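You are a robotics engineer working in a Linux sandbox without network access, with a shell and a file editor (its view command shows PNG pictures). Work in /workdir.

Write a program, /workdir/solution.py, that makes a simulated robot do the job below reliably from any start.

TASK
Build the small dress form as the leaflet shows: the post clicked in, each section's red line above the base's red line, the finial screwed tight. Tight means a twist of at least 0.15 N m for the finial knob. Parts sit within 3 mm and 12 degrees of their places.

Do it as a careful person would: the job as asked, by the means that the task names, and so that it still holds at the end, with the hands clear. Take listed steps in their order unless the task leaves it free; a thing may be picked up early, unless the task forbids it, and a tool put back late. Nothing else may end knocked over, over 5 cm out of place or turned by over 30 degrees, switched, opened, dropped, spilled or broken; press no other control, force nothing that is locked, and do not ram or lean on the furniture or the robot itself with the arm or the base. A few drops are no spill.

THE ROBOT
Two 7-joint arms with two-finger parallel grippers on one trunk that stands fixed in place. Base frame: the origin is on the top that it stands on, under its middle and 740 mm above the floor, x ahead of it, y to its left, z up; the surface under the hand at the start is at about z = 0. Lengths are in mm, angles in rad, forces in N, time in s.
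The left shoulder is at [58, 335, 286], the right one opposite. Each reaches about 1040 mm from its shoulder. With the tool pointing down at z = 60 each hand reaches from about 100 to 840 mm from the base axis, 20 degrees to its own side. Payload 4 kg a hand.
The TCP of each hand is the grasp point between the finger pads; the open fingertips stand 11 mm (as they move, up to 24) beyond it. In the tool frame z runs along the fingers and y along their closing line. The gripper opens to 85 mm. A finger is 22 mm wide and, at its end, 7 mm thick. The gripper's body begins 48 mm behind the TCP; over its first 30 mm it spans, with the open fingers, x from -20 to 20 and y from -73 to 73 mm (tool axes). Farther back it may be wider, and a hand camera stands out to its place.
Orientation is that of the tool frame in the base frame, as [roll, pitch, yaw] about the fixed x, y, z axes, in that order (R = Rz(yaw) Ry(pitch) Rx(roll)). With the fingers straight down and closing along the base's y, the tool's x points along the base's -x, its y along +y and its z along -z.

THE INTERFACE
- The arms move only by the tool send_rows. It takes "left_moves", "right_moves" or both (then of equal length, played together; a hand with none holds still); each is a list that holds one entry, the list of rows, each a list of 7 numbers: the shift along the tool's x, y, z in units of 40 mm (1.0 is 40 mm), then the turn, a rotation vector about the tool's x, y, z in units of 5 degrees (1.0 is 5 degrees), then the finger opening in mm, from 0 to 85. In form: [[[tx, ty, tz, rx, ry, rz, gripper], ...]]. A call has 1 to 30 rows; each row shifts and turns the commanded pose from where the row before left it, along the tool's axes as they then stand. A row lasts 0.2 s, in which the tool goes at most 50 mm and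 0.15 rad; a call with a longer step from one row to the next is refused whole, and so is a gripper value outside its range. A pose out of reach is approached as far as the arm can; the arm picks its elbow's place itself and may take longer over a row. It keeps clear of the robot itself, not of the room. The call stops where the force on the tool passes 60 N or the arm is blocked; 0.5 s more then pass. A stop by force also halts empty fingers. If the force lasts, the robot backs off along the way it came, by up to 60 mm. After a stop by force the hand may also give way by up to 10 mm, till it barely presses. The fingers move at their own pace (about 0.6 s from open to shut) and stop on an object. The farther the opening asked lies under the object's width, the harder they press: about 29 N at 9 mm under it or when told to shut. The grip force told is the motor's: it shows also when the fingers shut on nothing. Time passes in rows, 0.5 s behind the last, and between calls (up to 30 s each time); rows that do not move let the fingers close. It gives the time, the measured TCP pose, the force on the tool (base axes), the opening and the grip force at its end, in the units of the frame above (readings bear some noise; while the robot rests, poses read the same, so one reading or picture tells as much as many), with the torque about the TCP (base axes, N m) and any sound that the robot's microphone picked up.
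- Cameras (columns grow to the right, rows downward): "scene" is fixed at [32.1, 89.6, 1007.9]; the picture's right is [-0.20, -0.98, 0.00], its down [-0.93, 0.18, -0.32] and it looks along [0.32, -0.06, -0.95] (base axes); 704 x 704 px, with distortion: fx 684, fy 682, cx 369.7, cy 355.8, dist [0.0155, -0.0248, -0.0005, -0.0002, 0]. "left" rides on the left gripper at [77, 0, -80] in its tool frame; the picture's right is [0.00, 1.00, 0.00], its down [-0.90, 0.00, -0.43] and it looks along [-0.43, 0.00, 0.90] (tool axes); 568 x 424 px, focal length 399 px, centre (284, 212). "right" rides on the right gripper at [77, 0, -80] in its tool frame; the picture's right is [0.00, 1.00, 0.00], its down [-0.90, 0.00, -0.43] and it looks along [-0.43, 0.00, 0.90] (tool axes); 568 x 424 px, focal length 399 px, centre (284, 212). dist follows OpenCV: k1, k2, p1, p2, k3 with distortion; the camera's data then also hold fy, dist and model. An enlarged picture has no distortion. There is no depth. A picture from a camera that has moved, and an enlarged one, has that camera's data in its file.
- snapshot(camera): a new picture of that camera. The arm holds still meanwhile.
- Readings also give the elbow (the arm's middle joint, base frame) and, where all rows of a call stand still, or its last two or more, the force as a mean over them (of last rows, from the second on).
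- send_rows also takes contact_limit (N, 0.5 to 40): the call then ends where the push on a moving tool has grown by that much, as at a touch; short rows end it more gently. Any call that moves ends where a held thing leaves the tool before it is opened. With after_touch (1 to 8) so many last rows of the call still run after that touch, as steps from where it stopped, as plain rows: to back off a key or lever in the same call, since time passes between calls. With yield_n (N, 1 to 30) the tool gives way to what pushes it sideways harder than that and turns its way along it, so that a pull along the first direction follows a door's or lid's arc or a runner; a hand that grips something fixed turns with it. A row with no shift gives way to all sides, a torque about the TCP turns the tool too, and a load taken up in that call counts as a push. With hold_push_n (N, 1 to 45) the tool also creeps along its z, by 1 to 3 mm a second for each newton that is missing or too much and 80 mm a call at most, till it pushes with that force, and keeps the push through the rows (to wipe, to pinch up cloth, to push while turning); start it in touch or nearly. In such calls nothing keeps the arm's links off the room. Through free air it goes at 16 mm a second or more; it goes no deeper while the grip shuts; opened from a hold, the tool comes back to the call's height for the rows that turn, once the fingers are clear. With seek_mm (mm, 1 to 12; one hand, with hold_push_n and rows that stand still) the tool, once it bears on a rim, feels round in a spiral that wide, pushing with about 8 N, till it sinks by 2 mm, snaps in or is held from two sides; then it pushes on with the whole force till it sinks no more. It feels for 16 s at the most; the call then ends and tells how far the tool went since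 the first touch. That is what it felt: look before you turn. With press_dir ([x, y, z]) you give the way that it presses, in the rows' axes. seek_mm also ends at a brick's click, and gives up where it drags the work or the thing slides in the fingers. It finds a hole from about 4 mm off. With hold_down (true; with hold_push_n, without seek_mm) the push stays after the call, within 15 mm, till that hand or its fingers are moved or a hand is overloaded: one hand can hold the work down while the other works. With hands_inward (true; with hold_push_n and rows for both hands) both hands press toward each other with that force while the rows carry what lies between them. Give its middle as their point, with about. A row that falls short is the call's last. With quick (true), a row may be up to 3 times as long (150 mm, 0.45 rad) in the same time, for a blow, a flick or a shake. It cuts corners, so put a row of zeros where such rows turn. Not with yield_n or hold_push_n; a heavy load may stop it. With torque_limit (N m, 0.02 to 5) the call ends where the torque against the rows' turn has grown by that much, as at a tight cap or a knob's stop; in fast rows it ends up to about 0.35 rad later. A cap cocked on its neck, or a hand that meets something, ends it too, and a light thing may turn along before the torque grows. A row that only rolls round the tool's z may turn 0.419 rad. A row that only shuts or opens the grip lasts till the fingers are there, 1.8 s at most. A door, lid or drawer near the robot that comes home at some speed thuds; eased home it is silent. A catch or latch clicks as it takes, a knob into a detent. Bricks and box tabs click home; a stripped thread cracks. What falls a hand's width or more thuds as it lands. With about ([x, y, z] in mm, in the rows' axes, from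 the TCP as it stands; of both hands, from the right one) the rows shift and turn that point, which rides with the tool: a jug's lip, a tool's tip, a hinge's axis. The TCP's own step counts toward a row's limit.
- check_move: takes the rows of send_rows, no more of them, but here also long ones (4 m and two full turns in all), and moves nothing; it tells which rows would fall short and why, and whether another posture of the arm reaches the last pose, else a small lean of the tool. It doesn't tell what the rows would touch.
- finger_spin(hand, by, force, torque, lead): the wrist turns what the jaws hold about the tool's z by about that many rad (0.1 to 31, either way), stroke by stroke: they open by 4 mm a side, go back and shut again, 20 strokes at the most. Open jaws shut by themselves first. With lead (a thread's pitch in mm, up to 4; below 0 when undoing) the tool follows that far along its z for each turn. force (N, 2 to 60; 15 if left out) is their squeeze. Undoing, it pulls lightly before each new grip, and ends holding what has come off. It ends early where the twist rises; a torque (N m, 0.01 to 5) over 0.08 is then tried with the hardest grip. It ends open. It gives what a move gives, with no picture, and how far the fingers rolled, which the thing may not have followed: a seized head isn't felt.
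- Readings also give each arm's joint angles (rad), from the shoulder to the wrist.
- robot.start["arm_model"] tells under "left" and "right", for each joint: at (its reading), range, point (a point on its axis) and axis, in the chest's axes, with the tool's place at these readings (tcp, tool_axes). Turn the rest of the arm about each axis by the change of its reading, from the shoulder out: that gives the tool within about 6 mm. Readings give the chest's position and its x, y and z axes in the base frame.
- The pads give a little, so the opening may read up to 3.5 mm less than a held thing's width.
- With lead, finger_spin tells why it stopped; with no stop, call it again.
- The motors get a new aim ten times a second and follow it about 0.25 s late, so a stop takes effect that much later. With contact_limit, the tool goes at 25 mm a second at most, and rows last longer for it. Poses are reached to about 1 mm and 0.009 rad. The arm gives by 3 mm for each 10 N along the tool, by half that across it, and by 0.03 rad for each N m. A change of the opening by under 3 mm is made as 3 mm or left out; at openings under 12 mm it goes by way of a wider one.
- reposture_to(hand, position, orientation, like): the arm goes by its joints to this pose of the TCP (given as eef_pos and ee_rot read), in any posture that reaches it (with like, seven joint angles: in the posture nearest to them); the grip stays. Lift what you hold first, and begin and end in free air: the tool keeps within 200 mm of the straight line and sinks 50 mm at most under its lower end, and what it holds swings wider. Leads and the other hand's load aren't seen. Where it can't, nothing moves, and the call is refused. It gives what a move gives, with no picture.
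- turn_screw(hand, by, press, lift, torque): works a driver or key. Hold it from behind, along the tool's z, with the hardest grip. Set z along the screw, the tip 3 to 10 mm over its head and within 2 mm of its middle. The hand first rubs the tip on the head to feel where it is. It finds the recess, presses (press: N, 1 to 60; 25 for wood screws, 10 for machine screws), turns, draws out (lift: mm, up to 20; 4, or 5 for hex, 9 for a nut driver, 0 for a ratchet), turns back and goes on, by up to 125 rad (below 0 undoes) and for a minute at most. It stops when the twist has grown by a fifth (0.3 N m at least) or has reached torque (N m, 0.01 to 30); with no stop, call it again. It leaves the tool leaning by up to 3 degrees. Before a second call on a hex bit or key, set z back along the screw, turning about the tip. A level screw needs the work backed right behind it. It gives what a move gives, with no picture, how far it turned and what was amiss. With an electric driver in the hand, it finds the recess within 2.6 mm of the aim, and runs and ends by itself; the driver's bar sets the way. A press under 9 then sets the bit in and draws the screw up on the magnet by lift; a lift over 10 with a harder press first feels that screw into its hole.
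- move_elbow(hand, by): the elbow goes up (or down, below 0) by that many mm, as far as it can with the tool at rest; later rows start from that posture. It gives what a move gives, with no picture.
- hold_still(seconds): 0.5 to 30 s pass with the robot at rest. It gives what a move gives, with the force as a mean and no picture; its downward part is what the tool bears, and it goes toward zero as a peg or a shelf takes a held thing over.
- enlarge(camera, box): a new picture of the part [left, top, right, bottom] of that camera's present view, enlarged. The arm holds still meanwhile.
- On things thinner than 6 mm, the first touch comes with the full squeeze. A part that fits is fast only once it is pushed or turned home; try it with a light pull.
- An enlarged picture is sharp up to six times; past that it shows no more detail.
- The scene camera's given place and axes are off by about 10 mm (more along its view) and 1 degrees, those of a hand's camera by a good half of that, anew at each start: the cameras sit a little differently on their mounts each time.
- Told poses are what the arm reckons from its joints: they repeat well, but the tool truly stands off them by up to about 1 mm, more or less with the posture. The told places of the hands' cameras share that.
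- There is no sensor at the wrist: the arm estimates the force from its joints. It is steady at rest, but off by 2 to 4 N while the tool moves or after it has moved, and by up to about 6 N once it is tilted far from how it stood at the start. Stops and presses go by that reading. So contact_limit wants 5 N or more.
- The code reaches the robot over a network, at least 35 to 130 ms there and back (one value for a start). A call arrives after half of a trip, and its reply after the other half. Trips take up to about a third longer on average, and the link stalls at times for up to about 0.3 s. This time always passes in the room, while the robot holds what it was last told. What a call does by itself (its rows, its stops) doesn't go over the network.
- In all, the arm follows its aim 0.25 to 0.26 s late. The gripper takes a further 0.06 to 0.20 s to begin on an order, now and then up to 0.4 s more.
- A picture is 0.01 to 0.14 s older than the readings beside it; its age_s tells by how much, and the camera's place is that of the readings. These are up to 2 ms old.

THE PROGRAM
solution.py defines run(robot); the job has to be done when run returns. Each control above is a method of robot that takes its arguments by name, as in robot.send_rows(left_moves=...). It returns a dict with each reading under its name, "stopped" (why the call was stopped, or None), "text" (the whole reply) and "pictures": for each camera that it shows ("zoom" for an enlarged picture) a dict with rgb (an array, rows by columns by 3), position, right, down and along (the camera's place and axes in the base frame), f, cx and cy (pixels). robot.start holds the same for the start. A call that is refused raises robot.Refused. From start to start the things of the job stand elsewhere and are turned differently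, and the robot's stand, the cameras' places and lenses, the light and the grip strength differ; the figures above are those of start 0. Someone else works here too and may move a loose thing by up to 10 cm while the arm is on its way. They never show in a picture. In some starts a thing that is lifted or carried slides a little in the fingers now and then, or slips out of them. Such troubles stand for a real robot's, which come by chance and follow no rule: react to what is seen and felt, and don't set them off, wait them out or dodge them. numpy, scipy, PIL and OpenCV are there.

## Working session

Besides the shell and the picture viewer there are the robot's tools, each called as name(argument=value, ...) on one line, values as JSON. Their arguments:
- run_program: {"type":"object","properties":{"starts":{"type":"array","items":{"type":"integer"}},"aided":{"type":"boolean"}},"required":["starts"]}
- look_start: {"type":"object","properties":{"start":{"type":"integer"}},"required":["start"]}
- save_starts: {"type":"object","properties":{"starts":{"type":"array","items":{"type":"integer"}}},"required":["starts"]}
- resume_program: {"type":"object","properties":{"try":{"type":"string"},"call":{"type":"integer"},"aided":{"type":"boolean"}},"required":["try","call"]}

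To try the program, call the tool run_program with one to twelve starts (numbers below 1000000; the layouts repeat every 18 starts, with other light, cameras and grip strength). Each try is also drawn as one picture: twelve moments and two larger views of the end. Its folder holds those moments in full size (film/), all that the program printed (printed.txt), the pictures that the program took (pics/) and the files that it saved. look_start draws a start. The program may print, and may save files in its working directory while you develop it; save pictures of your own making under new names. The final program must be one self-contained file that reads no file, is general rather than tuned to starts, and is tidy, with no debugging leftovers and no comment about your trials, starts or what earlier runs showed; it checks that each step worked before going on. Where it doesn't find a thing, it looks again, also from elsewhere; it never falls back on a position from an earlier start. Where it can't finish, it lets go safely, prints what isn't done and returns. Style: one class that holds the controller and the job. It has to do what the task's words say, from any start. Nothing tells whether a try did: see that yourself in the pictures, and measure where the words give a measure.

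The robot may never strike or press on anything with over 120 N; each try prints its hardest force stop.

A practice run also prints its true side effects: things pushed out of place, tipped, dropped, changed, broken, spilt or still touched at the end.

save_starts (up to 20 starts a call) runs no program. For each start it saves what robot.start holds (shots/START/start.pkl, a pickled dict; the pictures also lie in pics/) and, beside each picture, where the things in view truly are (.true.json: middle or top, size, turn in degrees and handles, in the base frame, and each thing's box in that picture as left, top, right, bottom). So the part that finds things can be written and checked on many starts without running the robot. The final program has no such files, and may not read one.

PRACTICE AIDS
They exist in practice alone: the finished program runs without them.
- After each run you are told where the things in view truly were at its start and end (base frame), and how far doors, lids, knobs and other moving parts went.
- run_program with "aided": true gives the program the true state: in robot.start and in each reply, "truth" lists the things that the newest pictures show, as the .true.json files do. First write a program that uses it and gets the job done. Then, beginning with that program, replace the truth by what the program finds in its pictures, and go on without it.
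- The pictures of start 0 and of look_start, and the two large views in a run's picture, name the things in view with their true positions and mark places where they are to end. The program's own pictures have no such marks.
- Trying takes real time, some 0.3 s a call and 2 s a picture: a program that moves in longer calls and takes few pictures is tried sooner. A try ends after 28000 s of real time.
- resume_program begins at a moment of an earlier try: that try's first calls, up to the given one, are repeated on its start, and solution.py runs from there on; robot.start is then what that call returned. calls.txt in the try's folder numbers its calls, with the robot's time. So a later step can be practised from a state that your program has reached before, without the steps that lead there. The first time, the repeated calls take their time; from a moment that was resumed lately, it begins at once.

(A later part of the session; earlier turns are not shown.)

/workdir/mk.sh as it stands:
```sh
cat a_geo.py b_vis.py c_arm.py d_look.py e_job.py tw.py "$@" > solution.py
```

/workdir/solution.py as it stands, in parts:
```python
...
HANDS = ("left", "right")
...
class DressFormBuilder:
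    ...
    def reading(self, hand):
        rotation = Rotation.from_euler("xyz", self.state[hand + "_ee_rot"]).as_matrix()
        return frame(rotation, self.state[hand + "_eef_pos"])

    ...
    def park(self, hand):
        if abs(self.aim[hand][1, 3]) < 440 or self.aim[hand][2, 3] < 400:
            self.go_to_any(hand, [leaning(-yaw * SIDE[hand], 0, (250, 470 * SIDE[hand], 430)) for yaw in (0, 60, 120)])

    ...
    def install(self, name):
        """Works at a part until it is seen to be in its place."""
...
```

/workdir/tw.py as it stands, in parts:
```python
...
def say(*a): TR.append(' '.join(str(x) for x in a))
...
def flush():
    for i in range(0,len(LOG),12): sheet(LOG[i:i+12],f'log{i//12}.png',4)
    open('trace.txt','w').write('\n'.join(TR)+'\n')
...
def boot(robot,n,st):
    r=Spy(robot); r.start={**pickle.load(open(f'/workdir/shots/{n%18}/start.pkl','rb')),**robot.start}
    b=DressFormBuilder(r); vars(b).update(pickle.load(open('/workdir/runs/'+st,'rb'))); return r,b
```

```bash
cd /workdir && cat c_arm.py
```

```text
class DressFormBuilder:
    """Drives both arms, finds the parts with the hand cameras and stacks them on the base."""

    def __init__(self, robot):
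        self.robot = robot
        self.state = robot.start
        self.chest = np.array(robot.start["chest position"], float)
        self.links = {hand: {key: np.array(value, float) for key, value in robot.start["arm_model"][hand].items()}
                      for hand in HANDS}
        self.aim = {hand: self.reading(hand) for hand in HANDS}
        self.opening = {hand: 85.0 for hand in HANDS}
        self.trail = {hand: [] for hand in HANDS}
        self.mounts = {hand: np.eye(4) for hand in HANDS}
        self.chance = np.random.default_rng(0)
        self.table = {}
        self.sightings = np.zeros((2, *GRID_SHAPE))
        self.floor = np.zeros(GRID_SHAPE)
        self.room = np.zeros((0, 3))
        self.poses = {}
        self.built = []
        self.current = self.held = None
        self.last_seen = frame(at=(300, 0, 0))
        self.busy = HANDS[0]
        self.clicked = self.tight = False

    # Kinematics and clearance

    def reading(self, hand):
        rotation = Rotation.from_euler("xyz", self.state[hand + "_ee_rot"]).as_matrix()
        return frame(rotation, self.state[hand + "_eef_pos"])

    def joints(self, hand):
        return np.array(self.state[hand + "_joint angles"], float)

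    def chain(self, hand, q):
        """Tool poses, joint points and joint axes for rows of joint angles."""
        links = self.links[hand]
        rotation, shift = np.tile(np.eye(3), (len(q), 1, 1)), np.tile(self.chest, (len(q), 1))
        points, axes = np.empty((2, len(q), 7, 3))
        for i, (point, axis) in enumerate(zip(links["point"], unit(links["axis"]))):
            points[:, i], axes[:, i] = rotation @ point + shift, rotation @ axis
            angle, cross = (q[:, i] - links["at"][i])[:, None, None], np.cross(np.eye(3), axis)
            rotation = rotation @ (np.eye(3) + np.sin(angle) * cross + (1 - np.cos(angle)) * (cross @ cross))
            shift = points[:, i] - rotation @ point
        tools = np.tile(np.eye(4), (len(q), 1, 1))
        tools[:, :3, :3], tools[:, :3, 3] = rotation @ links["tool_axes"].T, rotation @ links["tcp"] + shift
        return tools, points, axes

    def solve(self, hand, q, goals, steps, afresh=False):
        """Joint angles for each goal, with the elbow high and the joints off their ends, and which of them fit."""
        low, high = self.links[hand]["range"].T
        for left in range(steps, -1, -1):
            tools, points, axes = self.chain(hand, q)
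            turns = Rotation.from_matrix(goals[:, :3, :3] @ tools[:, :3, :3].transpose(0, 2, 1)).as_rotvec()
            miss = np.hstack([(goals[:, :3, 3] - tools[:, :3, 3]) / 400, turns])
            if not left:
                return q, norm(miss, axis=1) < 0.01
            jacobian = leverage(tools, points, axes)
            ease = -0.8 * np.clip((2 * q - low - high) / (high - low), -1, 1) ** 7
            ease[:, :3] += np.cross(axes[:, :3], points[:, 3:4] - points[:, :3])[..., 2] / 1500
            ease *= afresh and left > 2
            rest = miss[..., None] - jacobian.transpose(0, 2, 1) @ ease[..., None]
            damped = jacobian.transpose(0, 2, 1) @ jacobian + 1e-3 * np.eye(6)
            move = ease + (jacobian @ np.linalg.solve(damped, rest))[..., 0]
            q = q + move / np.maximum(1, np.abs(move).max(1, keepdims=True) / 0.6)
            if afresh:
                q[:, 1::2] = np.clip(q[:, 1::2], low[1::2], high[1::2])
                q = unwound(q)

    def arm_points(self, hand):
        points, balls = self.chain(hand, self.joints(hand)[None])[1][0], hand_balls(round(self.opening[hand]))[30::2]
        links = [np.linspace((*points[i], 60), (*points[i + 2], 60), 10) for i in (1, 3)]
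        return ball_points(np.vstack([*links, np.column_stack([carry(self.aim[hand], balls[:, :3]), balls[:, 3]])]))

    def obstacles(self, hand, *skip):
        """Everything that this hand has to keep off, as a search tree; a part that is lost may be on the form."""
        poses = dict(self.poses)
        if self.held and self.held.hand != hand:
            poses[self.held.name] = self.carried()
        elif self.current and not self.held:
            poses.setdefault(self.current, self.seat(self.current))
        parts = [carry(pose, SHAPES[name].skin) for name, pose in poses.items() if name not in skip]
        return cKDTree(np.vstack([STAND, self.room, self.arm_points(OTHER[hand]), *parts]))

    def hand_gap(self, tree, tools, balls):
        """How far the balls, carried by each tool pose, stay from things; negative where they touch the ground."""
        centres = carry(tools, balls[:, :3])
        gap = np.minimum(tree.query(centres, distance_upper_bound=100)[0], 100) - balls[:, 3]
        cells = np.moveaxis((centres[..., :2] - GRID) / CELL, -1, 0)
        over = centres[..., 2] - balls[:, 3] - ndimage.map_coordinates(self.floor, cells, order=0)
        return np.where(over < 1, np.minimum(gap, over - 1), gap).min(-1)

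    def arm_gap(self, hand, tree, q):
        """How far the links stay from things and the hand from its own upper arm.

        Near a singular posture, where the arm misjudges the force on the tool, the gap counts as small too.
        """
        tools, points, axes = self.chain(hand, q)
        jacobian = leverage(tools, points, axes)
        freedom = np.sqrt(np.abs(np.linalg.eigvalsh(jacobian.transpose(0, 2, 1) @ jacobian)[:, 0]))
        shoulder, elbow, wrist = points[:, 1], points[:, 3], points[:, 5]
        upper = np.linspace(shoulder, elbow, 8, axis=1)
        links = np.hstack([upper[:, 4:], np.linspace(elbow, wrist, 6, axis=1)])
        gap = np.minimum(tree.query(links, distance_upper_bound=120)[0], links[..., 2]).min(1) - 62
        own = carry(tools, [(0, 0, 0), (0, 0, -80), (70, 0, -120), (0, 0, -190)])
        return np.min([gap, norm(own[:, :, None] - upper[:, None], axis=3).min((1, 2)) - 110, 1000 * freedom - 50], 0)

    def reach(self, hand, tree, routes, caution):
        """For each route of tool poses: what it costs to follow it from several postures, and those postures."""
        low, high = self.links[hand]["range"].T
        seeds = np.vstack([SEEDS, self.joints(hand)])
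        goals = np.repeat(routes, len(seeds), 0)
        first, fits = self.solve(hand, np.tile(seeds, (len(routes), 1)), goals[:, 0], 22, afresh=True)
        live, q, cost = np.arange(len(first)), first, np.zeros(len(first))
        for i in range(routes.shape[1]):
            if i:
                q, fits = self.solve(hand, q, goals[live, i], 5)
            margin, gap = np.minimum(q - low, high - q), self.arm_gap(hand, tree, q)
            strain = (12 * (np.maximum(0.4 - margin, 0) ** 2).sum(1) + 4 * np.maximum(0.4 - np.abs(q[:, 5]), 0)
                      + 8 * np.maximum(0.8 - np.abs(q[:, 3]), 0)
                      + np.maximum(30 - gap, 0) / 20 + np.maximum(550 - self.chain(hand, q)[1][:, 3, 2], 0) / 150)
            good = fits & (margin.min(1) > 0.05 + 0.015 * caution) & (gap > 2 * caution)
            cost[live] = np.where(good, np.maximum(cost[live], strain), np.inf)
            live, q = live[good], q[good]
            if not len(live):
                break
        cost += 0.06 * np.abs(first - self.joints(hand)).sum(1)
        return cost.reshape(len(routes), -1), first.reshape(len(routes), -1, 7)

    def rate(self, hand, tree, routes, widths, caution=0):
        """Like `reach`, for a bundle of routes per entry of `widths`; the hand has to pass clear at those widths.

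        `caution` widens the margins, by so many mm at the gripper's body.
        """
        def balls(width):
            plain = hand_balls(round(width))
            return plain + np.outer(np.clip(-plain[:, 2] / 80, 0, 2), (0, 0, 0, caution))

        dense = np.concatenate([routes[:, :, :1], *np.linspace(routes[:, :, :-1], routes[:, :, 1:], 5)[1:]], 2)
        gap = np.array([np.min([self.hand_gap(tree, tools, balls(width)) for width in some], (0, 2))
                        for tools, some in zip(dense, widths)])
        size, clear = (*gap.shape, len(SEEDS) + 1), gap > 0
        cost, q = np.full(size, np.inf), np.zeros((*size, 7))
        if clear.any():
            cost[clear], q[clear] = self.reach(hand, tree, routes[clear], caution)
        return cost + 2 * (np.maximum(12 - gap[..., None], 0) / 12) ** 2, q

    # Motion

    def assume(self, hand, pose):
        """Takes the tool to be at a pose, unless the reading, which is noisy, clearly says otherwise."""
        gap = untwist(inv(pose) @ self.reading(hand))
        agrees = norm(gap[:3]) < 3.5 and norm(gap[3:]) < 0.03
        self.aim[hand] = pose if agrees else self.reading(hand)
        return agrees

    def note(self, reply):
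        """Takes in a reply: the post's click, a place where an arm touched something, a part gone from the fingers."""
        self.state = reply
        self.clicked |= "snap" in reply["text"]
        for hand in HANDS:
            self.assume(hand, self.aim[hand])
            if re.search(hand + r" [a-z ]*arm leant", reply["text"]):
                self.room = np.vstack([self.room, reply[hand + "_elbow"]])
        held = self.held
        if held and (reply[held.hand + "_width"] < 0.4 * held.width or reply[held.hand + "_finger_force"] < 0.8
                     or "left the tool" in reply["text"]):
            self.last_seen, self.held = self.carried(), None
            raise Mishap("it slipped out of the fingers")
        return reply

    def send(self, hand, rows, **options):
        return self.note(self.robot.send_rows(**{hand + "_moves": [rows]}, **options))

    def rest(self, hand, rows=1, **options):
        return self.send(hand, [[0, 0, 0, 0, 0, 0, self.opening[hand]]] * rows, **options)

    def jaws(self, hand, opening):
        self.opening[hand] = float(opening)
        return self.rest(hand)[hand + "_width"]

    def glide(self, hand, goal, stride=30.0, **options):
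        """Moves the tool in a straight line; tells whether it got there."""
        start = self.aim[hand]
        way = untwist(inv(start) @ goal)
        count = int(np.ceil(max(norm(way[:3]) / stride, 250 * norm(way[3:]) / stride, 1)))
        rows = [[*(turn(-way[3:] * i / count) @ way[:3] / count / 40), *np.degrees(way[3:]) / count / 5,
                 self.opening[hand]] for i in range(count)]
        for i in range(0, count, 30):
            if self.send(hand, np.array(rows[i:i + 30]).tolist(), **options)["stopped"]:
                done = untwist(inv(start) @ self.reading(hand))[:3] @ way[:3] / max(way[:3] @ way[:3], 1)
                self.assume(hand, start @ twist(way * done))
                return False
        return self.assume(hand, goal)

    def laden(self, hand):
        return self.held is not None and self.held.hand == hand

    def load_balls(self, hand):
        balls = hand_balls(round(self.state[hand + "_width"]))
        if self.laden(hand):
            load = part_balls(self.held.name)
            balls = np.vstack([balls, np.column_stack([carry(self.held.pose, load[:, :3]), load[:, 3]])])
        return balls

    def waypoints(self, hand, ends):
        """Random postures: beside and over the ends of a way, along the tool's line between them, and far afield."""
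        (low, high), rng = self.links[hand]["range"].T, self.chance
        tools, picks = self.chain(hand, ends)[0], rng.integers(1, len(ends), 300)
        shares, scatter = rng.random((300, 2)), np.linspace(0.1, 1.1, 300)[:, None]
        guesses = ends[0] + shares[:, :1] * (ends[picks] - ends[0])
        guesses = rng.normal(guesses, scatter ** 2).clip(low + 0.1, high - 0.1)
        between = self.chain(hand, guesses)[0]
        between[:, :3, 3] = (tools[0, :3, 3] + shares[:, [0, 0, 1]] * (tools[picks] - tools[0])[:, :3, 3]
                             + rng.uniform((-80, -80, 0), (80, 80, 100), (300, 3)) * scatter)
        aims = np.vstack([*(lift(height) @ tools for height in (40, 100, 170, 260)), tools @ lift(-80), between])
        near, fits = self.solve(hand, np.vstack([*[ends] * 5, guesses]), aims, 8)
        far = rng.normal(ends[picks] / 2 + ends[0] / 2, scatter).clip(low + 0.1, high - 0.1)
        return np.vstack([*self.trail[hand][-16:], near[fits & ((low + 0.1 < near) & (near < high - 0.1)).all(1)], far])

    def find_way(self, hand, goals, costs, margin):
        """Picks a goal posture and those to pass on the way, so that arm, hand and load stay clear by the margin.

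        It searches a random roadmap for the cheapest way and tests only the links that such a way uses; a barred link
        makes those like it dearer. With a load, a short and low way is the cheaper one.
        """
        tree, balls, ends = self.obstacles(hand), self.load_balls(hand), np.vstack([self.joints(hand), goals])

        def gap(q):
            tools = self.chain(hand, q)[0]
            ground = (carry(tools, balls[:, :3])[..., 2] - balls[:, 3]).min(1) - BOARD
            return np.min([self.hand_gap(tree, tools, balls), self.arm_gap(hand, tree, q), ground], 0)

        @functools.cache
        def barred(a, b, stride):
            q = np.linspace(nodes[a], nodes[b], 3 + int(np.abs(nodes[b] - nodes[a]).sum() / stride))
            need = np.min([np.minimum(margin, room[i] - 3 + 12 * np.abs(q - nodes[i]).sum(1)) for i in (a, b)], 0)
            return (gap(q) <= need).any()

        nodes = np.vstack([ends, self.waypoints(hand, ends)])
        room = gap(nodes)
        keep = (room > margin * 0.6) | (np.arange(len(nodes)) < len(ends))
        nodes, room = nodes[keep], room[keep]
        apart = np.abs(nodes - nodes[:, None]).sum(2) ** 2
        lengths = 1 + apart / 4
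        if self.laden(hand):
            tools, points, axes = self.chain(hand, nodes)
            runs = 400 * (nodes - nodes[:, None]) @ leverage(tools, points, axes)[..., :3]
            risks = norm(runs, axis=2) * np.maximum(tools[:, 2, 3, None] + runs[..., 2] / 4, 60)
            lengths += (risks + risks.T) / 5000
        for _ in range(1000):
            distances, before = dijkstra(lengths, indices=0, return_predecessors=True)
            way = [1 + np.argmin(costs + distances[1:len(ends)] / 10)]
            if before[way[0]] < 0:
                break
            while way[0]:
                way.insert(0, before[way[0]])
            link = next((link for stride in (0.4, 0.06) for link in zip(way, way[1:]) if barred(*link, stride)), None)
            if link is None:
                return way[-1] - 1, list(nodes[way])
            lengths += 2 * np.outer(np.exp(-apart[link[0]] / 16), np.exp(-apart[link[1]] / 2))
            lengths[link] = np.inf
        return None, None

    def swing(self, hand, a, b, goal=None):
        """Goes from posture `a` to `b`, in parts so short that the tool keeps a tame course; gently with a load."""
        tools, (bulge, stride) = self.chain(hand, np.linspace(a, b, 9))[0], (6, 0.5) if self.laden(hand) else (70, 1.7)
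        places = tools[:, :3, 3]
        tame = (norm(places - np.linspace(places[0], places[-1], 9), axis=1).max() < bulge
                and places[:, 2].min() > places[[0, -1], 2].min() - 25 and np.abs(b - a).max() < stride)
        pose = tools[-1] if goal is None else goal
        if tame:
            if self.laden(hand) and self.glide(hand, pose, 20) and np.abs(self.joints(hand) - b).max() < 0.15:
                return True
            try:
                reply = self.robot.reposture_to(hand=hand, position=pose[:3, 3].tolist(), like=b.tolist(),
                                                orientation=Rotation.from_matrix(pose[:3, :3]).as_euler("xyz").tolist())
                self.aim[hand] = pose
                return not self.note(reply)["stopped"] and np.abs(self.joints(hand) - b).max() < 0.6
            except self.robot.Refused:
                if np.abs(b - a).max() < 0.3:
                    return False
        return self.swing(hand, a, (a + b) / 2) and self.swing(hand, (a + b) / 2, b, goal)

    def travel(self, hand, goals, cost, q):
        """Takes the tool through free air to the cheapest goal that it can get to, and tells which, or None."""
        order = []
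        for i, k in zip(*np.unravel_index(np.argsort(cost, None)[:np.isfinite(cost).sum()], cost.shape)):
            if len(order) < 48 and all(np.abs(q[i, k] - q[other]).sum() > 0.5 for other in order):
                order.append((i, k))
        for count, margin in ((12, 25), (48, 25), (48, 15), (48, 15)):
            some = tuple(np.transpose(order[:count]))
            best, way = self.find_way(hand, q[some], cost[some], margin) if order else (None, None)
            if way is not None:
                i = order.pop(best)[0]
                self.trail[hand] += way
                if all(self.swing(hand, a, b, goals[i] if b is way[-1] else None) for a, b in zip(way, way[1:])):
                    return i
        return None

    def rate_poses(self, hand, goals):
        routes = np.array(goals)[None, :, None]
        (cost,), (q,) = self.rate(hand, self.obstacles(hand), routes, [[self.state[hand + "_width"]]])
        return cost, q

    def go_to_any(self, hand, goals, costs=0.0):
        cost, q = self.rate_poses(hand, goals)
        return self.travel(hand, goals, cost + np.reshape(costs, (-1, 1)), q) is not None

    def picture(self, hand, point=None, radius=None):
        """A picture by the hand's camera, enlarged round `point` if one is given."""
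        if point is None:
            shot = self.robot.snapshot(camera=hand)["pictures"][hand]
        else:
            x, y, z = carry(inv(self.aim[hand] @ LENS @ self.mounts[hand]), point)
            size = np.array([284.0, 212.0])
            half = size * np.clip(399 * radius / max(z, 1) / 212, 1 / 6, 1)
            middle = np.clip(size + 399 * np.array([x, y]) / max(z, 1), half, 2 * size - half)
            box = np.round([*(middle - half), *(middle + half)]).astype(int).tolist()
            shot = self.robot.enlarge(camera=hand, box=box)["pictures"]["zoom"]
        axes = Rotation.from_matrix(np.column_stack([shot["right"], shot["down"], shot["along"]])).as_matrix()
        told = frame(axes, shot["position"])
        self.aim[hand] = told @ inv(LENS)
        return SimpleNamespace(rgb=shot["rgb"], f=shot["f"], centre=np.array([shot["cx"], shot["cy"]]) - 0.5, cache={},
                               camera=told @ self.mounts[hand], tool=self.aim[hand], width=self.state[hand + "_width"])
```

```bash
cd /workdir && cat d_look.py; cat tw.py; cat e8.py; cat au.py | head -60; sed -n 695,730p runs/059_start129/calls.txt; tail -40 runs/059_start129/printed.txt | cut -c1-220
```

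```text
    # Looking

    def view(self, point, yaw, lean, distance):
        """The tool pose from which the camera looks at a point."""
        tool = leaning(yaw, lean)
        camera = tool @ LENS
        return frame(tool[:3, :3], point - camera[:3, 2] * distance - camera[:3, 3])

    def face(self, hand, point, yaw, lean, distance):
        """Aims the camera at a point, from about the direction given."""
        ways = np.array(list(itertools.product((0, -20, 20, -45, 45, -75, 75), (0, -10, 10))))
        goals = [self.view(point, yaw + more, lean + up, distance) for more, up in ways]
        return self.go_to_any(hand, goals, np.abs(ways) @ (0.04, 0.1))

    def park(self, hand):
        if abs(self.aim[hand][1, 3]) < 440 or self.aim[hand][2, 3] < 400:
            self.go_to_any(hand, [leaning(-yaw * SIDE[hand], 0, (250, 470 * SIDE[hand], 430)) for yaw in (0, 60, 120)])

    def look(self, hand, point=None, radius=None):
        """A picture with the material of each pixel."""
        shot = self.picture(hand, point, radius)
        if hand not in self.table:
            self.table[hand] = table_colour(shot)
        shot.labels = np.where(unmasked(shot), materials(shot, self.table[hand]), UNSEEN)
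        shot.labels[[0, -1]] = shot.labels[:, [0, -1]] = UNSEEN
        return shot

    def map_room(self, shots):
        """Places the leaflet, which leans back from its lower edge, and the walls round it; tells whether it shows."""
        sheets = []
        for shot in shots:
            areas = ndimage.label(ndimage.binary_opening(np.isin(shot.labels, (PAPER, STEEL)), np.ones((7, 7))))[0]
            white = np.bincount(areas.ravel(), (shot.labels == PAPER).ravel()) > 1500
            paper = rays(shot, np.argwhere(white[areas] & (areas > 0))[:, ::-1], 0)
            paper = paper[(paper[:, 0] > 280) & (np.abs(paper[:, 1]) < 420)]
            if len(paper) > 1000:
                turned = {angle: carry(spun(-angle), paper) for angle in range(-12, 13)}
                edges = {angle: points[points[:, 0] < np.percentile(points[:, 0], 0.2) + 15]
                         for angle, points in turned.items()}
                angle = max(edges, key=lambda angle: len(edges[angle]))
                x, y, _ = edges[angle].T
                corner = (np.percentile(x, 10) - 4, y.min() - 8, 0)
                sheets.append(carry(spun(angle), sheet_points(corner, (0, np.ptp(y) + 16, 0), (135, 0, 265), 10)))
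        if not sheets:
            return False
        leaflet = np.vstack(sheets)
        self.room = np.vstack([leaflet, walls(leaflet[:, 0].mean() + 120, min(leaflet[:, 1].min() - 385, -600))])
        return True

    def map_ground(self, shots):
        """Adds what the pictures show of the boards and of the cloth that lies about."""
        cells = np.dstack([*(np.indices(GRID_SHAPE) * CELL + GRID[:, None, None]), np.full(GRID_SHAPE, 5.0)])
        for shot in shots:
            self.sightings += [labels_at(shot, cells) == material for material in (TABLE, WOOD)]
        unknown = self.sightings.sum(0) == 0
        nearest = ndimage.distance_transform_edt(unknown, return_distances=False, return_indices=True)
        board = ndimage.binary_opening((self.sightings[1] > self.sightings[0])[tuple(nearest)], np.ones((9, 9)))
        self.floor = BOARD * ndimage.binary_dilation(board, np.ones((5, 5)))
        space = np.array([cells[::5, ::5] + UP * height for height in (5, 35, 65, 95)])
        seen = np.array([labels_at(shot, space) for shot in shots])
        cloth = (seen == BLUE).any(0) & np.isin(seen, (BLUE, STEEL, BLACK, UNSEEN)).all(0)
        cloth = ndimage.binary_opening(cloth & ((seen != UNSEEN).sum(0) > 1), np.ones((1, 3, 3)))
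        self.room = np.vstack([self.room, space[np.logical_and.accumulate(cloth)]])

    def loose(self):
        return [name for name in ORDER if name not in self.built]

    def covers(self, name):
        """The other parts of the form, which may hide some of this one, in its own frame."""
        return [(other, inv(self.poses[name]) @ self.poses[other]) for other in ("base", *self.built) if other != name]

    def place(self, name, pose):
        """Notes where a part is. The base stands level, and what is built on it goes along."""
        if name == "base":
            pose = frame(at=pose[:3, 3] * [1, 1, 0]) @ spun(np.degrees(np.arctan2(pose[1, 0], pose[0, 0])))
            self.poses.update({other: pose @ relative for other, relative in self.covers(name)})
        self.poses[name] = pose

    def calibrate(self, hand):
        """Finds how the camera sits on the hand, from views of the base all round; tells whether they agree."""
        middle, views = carry(self.poses["base"], 20 * UP), []
        for yaw, lean, distance in ((150, 25, 400), *((yaw, 0, 270) for yaw in (150, 90, 30, -30)), (-60, -20, 300)):
            if self.face(hand, middle, -SIDE[hand] * yaw, lean, distance):
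                shot = self.picture(hand, middle, 100)
                pose, score = fit("base", self.poses["base"], [shot], (15, 15, 15, 2, 2, 5), (16, 10, 6, 3, 2, 1.2, 1))
                if score > 0.42:
                    views.append((shot.tool @ LENS, inv(shot.camera) @ pose @ lift(20)))
        if len(views) < 4:
            return False

        def misses(x):
            base = inv(frame(turn(UP * x[8]) @ self.poses["base"][:3, :3], (x[6], x[7], 20)))
            gaps = np.array([untwist(base @ told @ twist(x[:6]) @ seen) for told, seen in views])
            return np.concatenate([(gaps * [1, 1, 0.5, 50, 50, 100]).ravel(), x[:6] * np.repeat([0.05, 25], 3)])

        answer = least_squares(misses, [0] * 6 + [*middle[:2], 0], loss="soft_l1", f_scale=0.5)
        self.mounts[hand] = twist(answer.x[:6])
        self.place("base", frame(turn(UP * answer.x[8]) @ self.poses["base"][:3, :3], (*answer.x[6:8], 0)))
        return np.sort(np.abs(answer.fun[:-6]).reshape(-1, 6).max(1))[-2] < 2.5

    def survey(self, middle, yaw, names):
        """Looks at the table round `middle` from above and from two sides, and tells which of the parts it finds."""
        hand = HANDS[int(middle[1] < 0)]
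        self.park(OTHER[hand])
        if not self.face(hand, np.array([*middle[:2], 0.0]), yaw, 25, 620):
            return []
        self.jaws(hand, 85)
        wide = [self.look(hand)]
        tree, marks = self.obstacles(hand, *(ORDER if "base" in names else self.loose()), "base"), []
        for kind in ([name for name in kind if name in names] for kind in KINDS):
            for name in kind:
                for place in places(name, wide[0], tree, len(kind) + 1):
                    if all(mark.kind != kind or norm(mark.place - place) > SHAPES[name].span for mark in marks):
                        radius = 1.1 * SHAPES[name].span + 22
                        shots = [self.look(hand, place, radius)]
                        marks.append(SimpleNamespace(kind=kind, place=place, radius=radius, shots=shots))
        if marks and (self.built or "base" not in names):
            for side in (90 * SIDE[hand], -90 * SIDE[hand]):
                if self.face(hand, np.mean([mark.place for mark in marks], 0), side, -10, 480):
                    wide.append(self.look(hand))
                    for mark in marks:
                        if labels_at(wide[-1], mark.place) != UNSEEN:
                            mark.shots.append(self.look(hand, mark.place, mark.radius))
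            self.map_ground(wide)
        covers = self.covers("base") if "base" in names else []
        results, found = [], {}
        for mark in marks:
            for tumbled in (False, True)[:1 + bool(self.built)]:
                tried = [(*recognise(name, mark.place, mark.shots, covers, tumbled), name) for name in mark.kind]
                results += tried
                if max(score for score, _, _ in tried) > 0.5:
                    break
        for score, pose, name in sorted(results, key=lambda result: -result[0]):
            at = carry(pose, SHAPES[name].middle)
            if (score > (0.3 if name == "post" else 0.42) and name not in found and at[2] < 75
                    and all(norm(at - other) > 20 for other in found.values())):
                found[name] = at
                self.place(name, bedded(name, pose))
        return list(found)

    def search(self, wanted, near=None):
        """Looks over the table, first round `near`, until it has seen the wanted parts; tells whether it has."""
        wanted = set(wanted)
        half = ((310, 240, 0), (260, 380, -60), (400, 330, 0), (270, 60, -90), (300, 520, 0), (140, 160, -120))
        stations = [((x, side * y), side * yaw) for side in (1, -1) for x, y, yaw in half]
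        if near is not None:
            near = np.clip(near[:2], (260, -420), (420, 420))
            stations.sort(key=lambda station: norm(near - station[0]))
            stations = [(near, 0), (near, -90 * np.sign(near[1])), *stations]
        for middle, yaw in stations:
            names = [name for kind in KINDS if wanted & set(kind) for name in kind if name not in self.built]
            wanted -= set(self.survey(middle, yaw, names))
            if not wanted:
                return True
        return False

    def get_bearings(self):
        """Maps the room, finds the base, calibrates both cameras on it and finds the other parts."""
        for hand in HANDS:
            self.glide(hand, lift(max(0, 420 - self.aim[hand][2, 3])) @ self.aim[hand])
        self.room = np.vstack([walls(570, -620), sheet_points((0, -900, 280), (0, 1800, 0), (600, 0, 0), 20)])
        for ahead, aside in ((330, 200), (400, 80), (400, 320)):
            shots = []
            for hand in HANDS:
                self.park(OTHER[hand])
                self.face(hand, np.array([ahead, aside * SIDE[hand], 0]), 0, 25, 620)
                shots.append(self.look(hand))
            if self.map_room(shots):
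                break
        else:
            raise Unfinished("the leaflet is nowhere to be seen")
        if not self.search(["base"], np.array([300, -10])):
            raise Unfinished("the base is nowhere to be seen")
        for hand in HANDS[::-1]:
            self.park(OTHER[hand])
            if not self.calibrate(hand):
                self.search(["base"], self.poses["base"][:3, 3])
                self.calibrate(hand)
        for hand, shot in zip(HANDS, shots):
            shot.camera = shot.camera @ self.mounts[hand]
        self.map_room(shots)
        found = self.survey((310, 240), 0, SECTIONS) + self.survey((310, -240), 0, ("post", "disc", "finial"))
        if set(ORDER) - set(found):
            self.search(set(ORDER) - set(found), np.array([260, 380 if set(SECTIONS) - set(found) else -380]))
        if "post" in self.poses:
            cradle = carry(self.poses["post"], list(itertools.product((-14, 0, 14), [0], (35, 122, 200))))
            self.room = np.vstack([self.room, cradle[cradle[:, 2] > 22], cradle[cradle[:, 2] > 22] - 10 * UP])

import pickle, time
np.set_printoptions(precision=2,suppress=True,linewidth=200)
NAMES={'dress form base':'base','form post':'post','neck disc':'disc','finial knob':'finial',**{n+' section':n for n in SECTIONS}}
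def true_pose(name,t):
    R=spun(t['yaw'])
    if name=='post' and t['tilt']>45: R=R@spun(90,(1,0,0))
    if name=='finial' and t['tilt']>45: R=R@spun(t['tilt'],(0,1,0))
    return frame(at=t['centre'])@R@lift(-SHAPES[name].height/2)
def true_world(b,T):
    b.poses={NAMES[n]:true_pose(NAMES[n],t) for n,t in T.items() if n in NAMES}
    xy=np.moveaxis(np.indices(GRID_SHAPE),0,-1)*CELL+GRID; room=[]
    for n,t in T.items():
        if 'board' in n:
            l=(xy-t['centre'][:2])@spun(t['yaw'])[:2,:2]; b.floor[(np.abs(l)<np.array(t['size'][:2])/2+4).all(-1)]=9
        if 'leaflet' in n:
            u,s=np.meshgrid(np.linspace(-210,210,43),np.linspace(0,1,30)); 
            room.append(carry(frame(at=[*t['centre'][:2],0])@spun(t['yaw']),np.column_stack([u.ravel(),-96.5+135*s.ravel(),265*s.ravel()])))
            y,z=np.meshgrid(np.arange(-900,900,20),np.arange(0,1000,20)); room.append(np.column_stack([y.ravel()*0+t['centre'][0]+93,y.ravel(),z.ravel()]))
        if 'shorts' in n:
            c=np.array(t['corners'],float); u,v=[a.ravel()[:,None] for a in np.meshgrid(*[np.linspace(0,1,20)]*2)]
            p=(c[0]*(1-u)+c[1]*u)*(1-v)+(c[3]*(1-u)+c[2]*u)*v
            room+=[p*[1,1,0]+UP*z for z in (20,60,100)]
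    x,z=np.meshgrid(np.arange(-100,900,20),np.arange(0,1000,20)); room.append(np.column_stack([x.ravel(),x.ravel()*0+T['post parts board']['centre'][1]-445,z.ravel()]))
    b.room=np.vstack(room)

TR=[]
def say(*a): TR.append(' '.join(str(x) for x in a))
def extra(r): return [l.replace("the force on the tool changed by as much as was asked; the commanded pose now lies on the row's line, as far along as the tool got",'contact')[:260] for l in r['text'].split('\n') if l and not any(l.startswith(k) for k in('chest','left_','right_','time_s','left joints','right joints','truth','head pan','stops so far'))]
def brief(b,h,tag=''):
    r=b.state; say(' ',tag,'t',r['time_s'],h,r[h+'_eef_pos'],'F',r[h+'_force'],'w',r[h+'_width'],r[h+'_finger_force'],'q',r[h+'_joint angles'])
def draw(name,pose,shot,covers=()):
    im=np.ascontiguousarray(shot.rgb).copy()
    tc=inv(shot.camera)@pose; P,_,K=outline(SHAPES[name],inv(tc)[:3,3],covers); L=carry(tc,P)
    for uv,kind in zip(pixels(shot,L[L[:,2]>20]),K[L[:,2]>20]):
        if np.abs(uv).max()<3000: cv2.circle(im,tuple(int(round(x*16)) for x in uv),14,[(0,255,255),(0,255,0),(255,255,0),(255,0,255)][kind],-1,cv2.LINE_AA,4)
    return im
def sheet(ims,out,cols=3):
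    from PIL import Image
    ims=[cv2.resize(i,(ims[0].shape[1],ims[0].shape[0])) for i in ims]; ims+=[ims[0]*0]*(-len(ims)%cols)
    Image.fromarray(np.vstack([np.hstack(ims[i:i+cols]) for i in range(0,len(ims),cols)])).save(out)
def desc(p):
    yaw=np.degrees(np.arctan2(p[0,1],-p[1,1])); R=(spun(-yaw)@p); return f'y{yaw:.0f} L{np.degrees(np.arctan2(R[0,2],-R[2,2])):.0f} {p[:3,3].round()}'
def pd(name,p): return f"{carry(p,UP*SHAPES[name].height/2).round(1)} tilt {np.degrees(np.arccos(np.clip(p[2,2],-1,1))):.1f} yaw {np.degrees(np.arctan2(p[1,0],p[0,0])):.1f}"
def deg(p): return untwist(p)*[1,1,1,57.3,57.3,57.3]
LOG=[]
def log(tag,name,pose,shot,score,covers=()):
    im=draw(name,pose,shot,covers); cv2.putText(im,f'{len(LOG)} {tag} {score:.2f}',(5,26),0,.9,(255,255,0),2); LOG.append(cv2.resize(im,(426,318),interpolation=cv2.INTER_AREA))
def flush():
    for i in range(0,len(LOG),12): sheet(LOG[i:i+12],f'log{i//12}.png',4)
    open('trace.txt','w').write('\n'.join(TR)+'\n')
def dump(b): return {k:v for k,v in vars(b).items() if k not in('robot','state','links','chest')}
def save(b,f='state.pkl'): pickle.dump(dump(b),open(f,'wb'))
def load_shot(path,width,mount=np.eye(4)):
    import json
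    from PIL import Image
    j=json.load(open(path+'.json')); axes=Rotation.from_matrix(np.column_stack([j['right'],j['down'],j['along']])).as_matrix(); told=frame(axes,j['position'])
    return SimpleNamespace(rgb=np.array(Image.open(path+'.png').convert('RGB')),tool=told@inv(LENS),camera=told@mount,f=j['f'],cache={},centre=np.array([j['cx'],j['cy']])-.5,width=width)
class Spy:
    def __init__(s,r): s.r=r; s.start=r.start; s.Refused=r.Refused; s.n=0; s.T={t['name']:t for t in r.start.get('truth',[])}; s.t=0
    def __getattr__(s,k):
        def f(**kw):
            s.n+=1
            try: r=getattr(s.r,k)(**kw)
            except s.Refused as e: say('     ! refused',k,str(e)[:200]); raise
            s.t=r.get('time_s',s.t); x=extra(r) if k not in('snapshot','enlarge') else []
            if x or r.get('stopped'): say('     !',s.n,s.t,k,x or r['stopped'])
            for t in r.get('truth',[]): s.T[t['name']]=t
            return r
        return f
def trace(*names):
    for n in names:
        def w(s,*a,_f=getattr(DressFormBuilder,n),_n=n,**k):
            show=lambda x: x if isinstance(x,(str,int,float,list,tuple,bool,np.bool_)) or x is None else x.round() if getattr(x,'ndim',0)==1 and len(x)<8 else '.'
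            say(f'[{s.robot.n} t{s.robot.t:.0f}]',_n,*map(show,a)); r=_f(s,*a,**k)
            if r is not None: say('   ->',_n,show(r))
            return r
        setattr(DressFormBuilder,n,w)
_rec=recognise
def recognise(name,place,shots,*a):
    s,p=_rec(name,place,shots,*a)
    if s>.33: say('    rec',name,len(shots),round(s,2),pd(name,p))
    return s,p
def data(n):
    import glob
    return pickle.load(open(glob.glob(f'/workdir/runs/*_start{n}/data.pkl')[0],'rb'))
COLS=np.array([(0,110,0),(255,200,150),(150,150,0),(220,100,40),(120,0,120),(255,230,0),(255,0,0),(0,0,0),(0,200,255),(230,230,230),(0,0,255),(90,90,90)],np.uint8)
def plot(b,T=None):
    im=np.dstack([b.floor*12+60*(b.sightings.sum(0)>0)]*3).astype(np.uint8); px=lambda p:((np.atleast_2d(p)[:,:2]-GRID)/CELL).round().astype(int).clip(0,np.array(GRID_SHAPE)-1).T
    im[tuple(px(b.room))]=(80,160,255)
    for n,p in b.poses.items(): im[tuple(px(carry(p,SHAPES[n].skin)))]=COLS[SHAPES[n].paint]
    im=np.ascontiguousarray(im)
    for n,t in (T or {}).items():
        if 'size' in t and ('board' in n or 'leaflet' in n):
            c=carry(frame(at=t['centre'])@spun(t['yaw']),np.array([(1,1,0),(1,-1,0),(-1,-1,0),(-1,1,0)])*t['size']/2); cv2.polylines(im,[px(c).T[:,::-1].astype(np.int32)],True,(0,255,0),1)
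        if 'corners' in t: cv2.polylines(im,[px(np.array(t['corners'])).T[:,::-1].astype(np.int32)],True,(0,255,0),1)
    return im[50:420,90:810][::-1,::-1]
def boot(robot,n,st):
    r=Spy(robot); r.start={**pickle.load(open(f'/workdir/shots/{n%18}/start.pkl','rb')),**robot.start}
    b=DressFormBuilder(r); vars(b).update(pickle.load(open('/workdir/runs/'+st,'rb'))); return r,b
trace('survey','search','take','bring','set_down','click_post','thread','screw','locate','recover','put_back','install','spin','line_up','shove')
D=DressFormBuilder
_fit=fit; QUIET=[0]
def note_fit(who,name,pose,p,s,shots,covers=()):
    m=frame(at=SHAPES[name].middle); say('    fit',len(LOG),who,name,len(shots),f'{s:.2f}',deg(inv(pose@m)@p@m),pd(name,p))
    for sh in (shots if who in('line_up','locate','hold_in') else shots[-1:]): log(who,name,p,sh,s,covers)
LAST={}
def fit(name,pose,shots,slack,reaches,covers=(),leeway=.5):
    import sys
    p,s=_fit(name,pose,shots,slack,reaches,covers,leeway); who=sys._getframe(1).f_code.co_name
    if who in('measure','follow_form'): who=sys._getframe(2).f_code.co_name
    LAST[id(p)]=(s,p)
    if who not in('slid','settle','<listcomp>','<genexpr>','calibrate','hold_in') and not(who=='approach' and len(shots) in(1,3) and s>.4): note_fit(who,name,pose,p,s,shots,covers)
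    return p,s
def wrap(n,after):
    f=getattr(D,n)
    def w(s,*a,**k):
        r=f(s,*a,**k); after(s,r,*a,**k); return r
    setattr(D,n,w)
def tru(s,name):
    return [(t['centre'],t['yaw'],t['tilt']) for k,t in s.robot.T.items() if NAMES.get(k)==name]
_hi=D.hold_in
def hi(s,shots):
    p0=s.carried()
    try: _hi(s,shots)
    except Mishap: note_fit('hold_in',s.held.name,p0,p0,0,shots); raise
    note_fit('hold_in',s.held.name,p0,s.carried(),_fit(s.held.name,s.carried(),shots,[.01]*6,(1,))[1],shots)
D.hold_in=hi
wrap('plan',lambda s,r,name,ch,sh:say('  plan',r[0],desc(ch[r[1]].pose),'w',round(ch[r[1]].width,1),round(ch[r[1]].gape),None if r[2] is None else pd(name,r[2])) if r else say('  no plan'))
wrap('jaws',lambda s,r,h,o:s.state[h+'_finger_force']>.5 and say('    jaws',round(o,1),r,s.state[h+'_finger_force']))
wrap('press',lambda s,r,*a,**k:say('    press',a,k,s.carried()[:3,3],round(s.height(),1),s.state[s.held.hand+'_force']))
wrap('steer',lambda s,r,p,*a:say('    steer',r,p[:3,3],(s.carried()[:3,3]-p[:3,3]).round(1),s.state[s.held.hand+'_force']))
_rel=D.release
def rel(s,pose): say('    release',s.carried()[:3,3],s.state[s.held.hand+'_force']); _rel(s,pose)
D.release=rel
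_ins=D.install
def ins(s,name):
    save(s,f'state_{name}.pkl'); _ins(s,name); say('TRUE',name,tru(s,name),'want',pd(name,s.seat(name)))
D.install=ins
NM=[0]
def print(*a):
    say('PRINT',*a); NM[0]+=1
    if NM[0]>10: raise RuntimeError('too many')
def run(robot):
    import traceback
    r=Spy(robot); b=DressFormBuilder(r); t0=time.process_time()
    try: b.build()
    except Exception: say(traceback.format_exc())
    finally: say('END calls',r.n,'t',r.t,'cpu',round(time.process_time()-t0),b.built); save(b); flush()

_fw=D.find_way
def fw(s,h,g,c,*a):
    t0=time.process_time(); r=_fw(s,h,g,c,*a); dt=time.process_time()-t0
    if s.held and s.held.hand==h and r[1]:
        q=np.vstack([np.linspace(a,b,20) for a,b in zip(r[1],r[1][1:])]); p=s.chain(h,q)[0][:,:3,3]; d=norm(np.diff(p,axis=0),axis=1)
        say('    carry len',round(d.sum()),'chord',round(norm(p[-1]-p[0])),'z',p[[0,-1],2].round(),'max',round(p[:,2].max()),'joints',np.abs(np.diff(q,axis=0)).sum().round(1))
    if dt>3 or r[0] is None or len(r[1])>4: say('    way',h,len(g),r[0],r[1] and len(r[1]),round(dt,1))
    return r
D.find_way=fw
_note=D.note; AUD={'q':{}, 'min':{}}
STREE=cKDTree(ball_points(np.vstack([np.linspace((-19,0,110,22),(-190,0,950,22),60),np.linspace((-40,0,105,25),(50,0,105,25),5),np.linspace((0,0,0,55),(0,0,60,50),3)])))
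wrap('in_reach',lambda s,r,*a: r or say('    NOREACH',s.robot.n,s.joints(s.held.hand)))
BASE=[None]
def link_gap(s,h,tree):
    p=s.chain(h,s.joints(h)[None])[1][0]
    links=np.vstack([np.linspace(p[1],p[3],16)[8:],np.linspace(p[3],p[5],16)])
    return tree.query(links)[0].min()-62
def note(s,reply):
    import sys
    try: return _note(s,reply)
    finally:
        c=s.robot.T.get('dress form base',{}).get('centre')
        if c and (BASE[0] is None or norm(np.subtract(c,BASE[0]))>1.5): say('    BASE',s.robot.n,c); BASE[0]=c
        for h in HANDS:
            q=s.joints(h)
            if h in AUD['q'] and np.abs(q-AUD['q'][h]).max()<0.01: continue
            AUD['q'][h]=q; low,high=s.links[h]['range'].T
            g={'stand':link_gap(s,h,STREE),'arm':link_gap(s,h,cKDTree(s.arm_points(OTHER[h]))),'joint':100*np.minimum(q-low,high-q).min()}
            if len(s.room) and 'base' in s.poses: g['room']=link_gap(s,h,cKDTree(s.room))
            for k,v in g.items(): AUD['min'][k]=min(AUD['min'].get(k,999),round(float(v),1))
            if min(v+(4 if k=='joint' else 0) for k,v in g.items())<8 or VERB[0] and s.laden(h):
                f=sys._getframe(1); who=[]
                while f and len(who)<5:
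                    if f.f_code.co_name not in('w','send','<genexpr>','glide','nudge','rest'): who.append(f.f_code.co_name)
                    f=f.f_back
                say('    NEAR',s.robot.n,h,{k:round(float(v)) for k,v in g.items()},'<'.join(who[:3]),q if VERB[0] else '')
D.note=note; VERB=[0]
_run=run
def run(robot):
    try: _run(robot)
    finally: say('END audit',AUD['min'],TR[-1]); flush()
695 1577.4 s send_rows
696 1577.5 s snapshot
697 1578.0 s enlarge
698 1580.7 s reposture_to
699 1583.1 s reposture_to
700 1583.2 s snapshot
701 1583.7 s enlarge
702 1588.0 s reposture_to
703 1590.3 s reposture_to
704 1590.4 s snapshot
705 1590.9 s enlarge
706 1594.3 s reposture_to
707 1596.5 s reposture_to
708 1628.0 s send_rows
709 1629.2 s send_rows
710 1631.0 s send_rows
711 1635.2 s reposture_to
712 1638.0 s reposture_to
713 1641.8 s reposture_to
714 1642.0 s enlarge
715 1648.5 s reposture_to
716 1651.6 s reposture_to
717 1651.8 s enlarge
718 1655.2 s reposture_to
719 1657.2 s reposture_to
720 1660.1 s reposture_to
721 1662.0 s reposture_to
722 1662.9 s send_rows
723 1663.0 s snapshot
724 1663.7 s enlarge
725 1667.4 s reposture_to
726 1667.5 s snapshot
727 1668.1 s enlarge
728 1671.8 s reposture_to
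729 1674.5 s reposture_to
730 1674.6 s snapshot
```

```bash
cd /workdir && tail -70 runs/059_start129/trace.txt | cut -c1-200; ls runs/059_start129; tail -3 runs/059_start129/calls.txt
```

```text
[781 t1847] search ['finial'] [ 125. -334.   43.]
[781 t1847] survey [ 260. -334.] 0 ['finial']
    rec finial 3 0.7 [ 120.9 -333.1   22.3] tilt 165.3 yaw -136.8
   -> survey ['finial']
   -> search True
  no plan
  no plan
[794 t1867] shove finial
    jaws 0 0.0 21.2
PRINT finial: no hand can grip it where it lies; trying again
[795 t1898] recover finial
    fit 81 recover base 2 0.79 [ 0.06  0.21  1.15  0.   -0.    0.03] [220.4 -95.5  15.1] tilt 0.0 yaw 166.4
[805 t1928] locate finial
   -> locate False
[808 t1938] search ['finial'] [ 125. -334.   39.]
[808 t1938] survey [ 260. -334.] 0 ['finial']
    rec finial 3 0.7 [ 121.2 -333.2   22.2] tilt 165.3 yaw 80.3
   -> survey ['finial']
   -> search True
  no plan
  no plan
[821 t1959] shove finial
    jaws 0 0.0 21.1
PRINT finial: no hand can grip it where it lies; trying again
[822 t1991] recover finial
    fit 82 recover base 2 0.78 [-0.   -0.24  1.    0.   -0.01 -0.  ] [220.5 -95.3  15. ] tilt 0.0 yaw 166.4
[832 t2020] locate finial
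   -> locate False
[835 t2030] search ['finial'] [ 125. -334.   39.]
[835 t2030] survey [ 260. -334.] 0 ['finial']
    rec finial 3 0.69 [ 120.8 -333.    22.4] tilt 165.4 yaw -48.2
   -> survey ['finial']
   -> search True
  no plan
  no plan
[848 t2052] shove finial
    jaws 0 0.0 22.3
PRINT finial: no hand can grip it where it lies; trying again
[849 t2084] recover finial
    way left 12 0 5 0.3
    fit 83 recover base 2 0.80 [-0.01  0.14  0.88  0.   -0.   -0.01] [220.5 -95.4  14.9] tilt 0.0 yaw 166.4
[860 t2114] locate finial
   -> locate False
[863 t2124] search ['finial'] [ 125. -334.   43.]
[863 t2124] survey [ 260. -334.] 0 ['finial']
    rec finial 3 0.69 [ 121.4 -332.7   20.9] tilt 160.9 yaw -17.8
   -> survey ['finial']
   -> search True
  no plan
  no plan
[876 t2144] shove finial
    jaws 0 0.0 16.1
PRINT finial: no hand can grip it where it lies; trying again
[877 t2176] recover finial
    way left 12 0 5 0.4
    fit 84 recover base 2 0.80 [ 0.17 -0.14  1.   -0.   -0.01 -0.  ] [220.3 -95.3  15. ] tilt 0.0 yaw 166.4
[888 t2206] locate finial
   -> locate False
[892 t2217] search ['finial'] [ 127. -333.   33.]
[892 t2217] survey [ 260. -333.] 0 ['finial']
    rec finial 3 0.69 [ 121.7 -332.7   19.5] tilt 158.2 yaw 35.8
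   -> survey ['finial']
   -> search True
  no plan
  no plan
[905 t2237] shove finial
    jaws 0 0.0 19.0
PRINT Stopped (finial: no hand can grip it where it lies). Not in place: finial.
END calls 906 t 2267.8 cpu 569 ['post', 'hip', 'waist', 'bust', 'shoulder', 'disc']
END audit {'stand': 26.6, 'arm': 11.9, 'joint': 2.8, 'room': 13.3} END calls 906 t 2267.8 cpu 569 ['post', 'hip', 'waist', 'bust', 'shoulder', 'disc']
calls.txt
film
film.png
log0.png
log1.png
log2.png
log3.png
log4.png
log5.png
log6.png
log7.png
pics
printed.txt
solution.py
state.pkl
state_bust.pkl
state_disc.pkl
state_finial.pkl
state_hip.pkl
state_post.pkl
state_shoulder.pkl
state_waist.pkl
trace.txt
900 2234.5 s reposture_to
901 2236.6 s reposture_to
902 2267.8 s send_rows
```

```bash
cd /workdir && cat > p4.py <<'E'
def run(robot):
    import traceback
    r,b=boot(robot,129,'059_start129/state.pkl')
    b.aim={h:b.reading(h) for h in HANDS}; b.opening={h:(85.0 if b.state[h+'_width']>40 else 0.0) for h in HANDS}
    t0=time.process_time()
    try:
        b.install('finial'); say('DONE',b.built)
        for h in HANDS: b.park(h)
    except Exception: say(traceback.format_exc())
    finally: say('END calls',r.n,'t',r.t,'cpu',round(time.process_time()-t0),b.built,AUD['min']); flush()
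E
sh mk.sh e8.py au.py p4.py && python3 -c "import ast;ast.parse(open('solution.py').read())"
```

```text
(no output)
```

resume_program(try="059_start129", call=902, aided=true)

```text
start 129: the program ran to its end; ended at 3011 s after 218 calls; force stops 0; side effects: none; picture: runs/060_start129/film.png
truly, at the start (base frame, mm): dress form base middle [221.0, -95.0, 14.0], turned 166.0 degrees; hip section middle [214.0, 281.0, 32.0], turned -2.0 degrees; waist section middle [316.0, 118.0, 32.0], turned -99.0 degrees; bust section middle [201.0, 90.0, 30.0], turned -25.0 degrees; shoulder section middle [351.0, 247.0, 33.0], turned 17.0 degrees; neck disc middle [212.0, -306.0, 14.0], turned 145.0 degrees; form post middle [275.0, -344.0, 27.0], turned 1.0 degrees; finial knob middle [171.0, -444.0, 22.0], turned 145.0 degrees; dress form leaflet middle [484.0, -108.0, 133.0], turned -88.0 degrees; torso parts board middle [252.0, 160.0, 5.0], turned -90.0 degrees; post parts board middle [230.0, -345.0, 14.0], turned -89.0 degrees; blue sample shorts middle [249.0, 443.0, 31.0], its own corners (two of the hem, then the upper outer ends) [[208.0, 403.0, 1.0], [335.0, 431.0, 2.0], [300.0, 480.0, 2.0], [164.0, 490.0, 1.0]], the middle of its top edge [253.0, 551.0, 4.0], 23% lying open
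truly, at the end (base frame, mm): dress form base middle [221.0, -95.0, 14.0], turned 166.0 degrees; hip section middle [220.0, -96.0, 77.0], turned 163.0 degrees; waist section middle [221.0, -96.0, 122.0], turned 163.0 degrees; bust section middle [222.0, -93.0, 165.0], turned 164.0 degrees; shoulder section middle [221.0, -94.0, 210.0], turned 164.0 degrees; neck disc middle [221.0, -94.0, 239.0], turned -136.0 degrees; finial knob middle [221.0, -95.0, 261.0], turned -105.0 degrees; blue sample shorts middle [249.0, 443.0, 31.0], its own corners (two of the hem, then the upper outer ends) [[208.0, 403.0, 1.0], [335.0, 431.0, 2.0], [300.0, 480.0, 2.0], [164.0, 490.0, 1.0]], the middle of its top edge [253.0, 551.0, 4.0], 23% lying open; post parts board middle [231.0, -345.0, 14.0], turned -89.0 degrees
```

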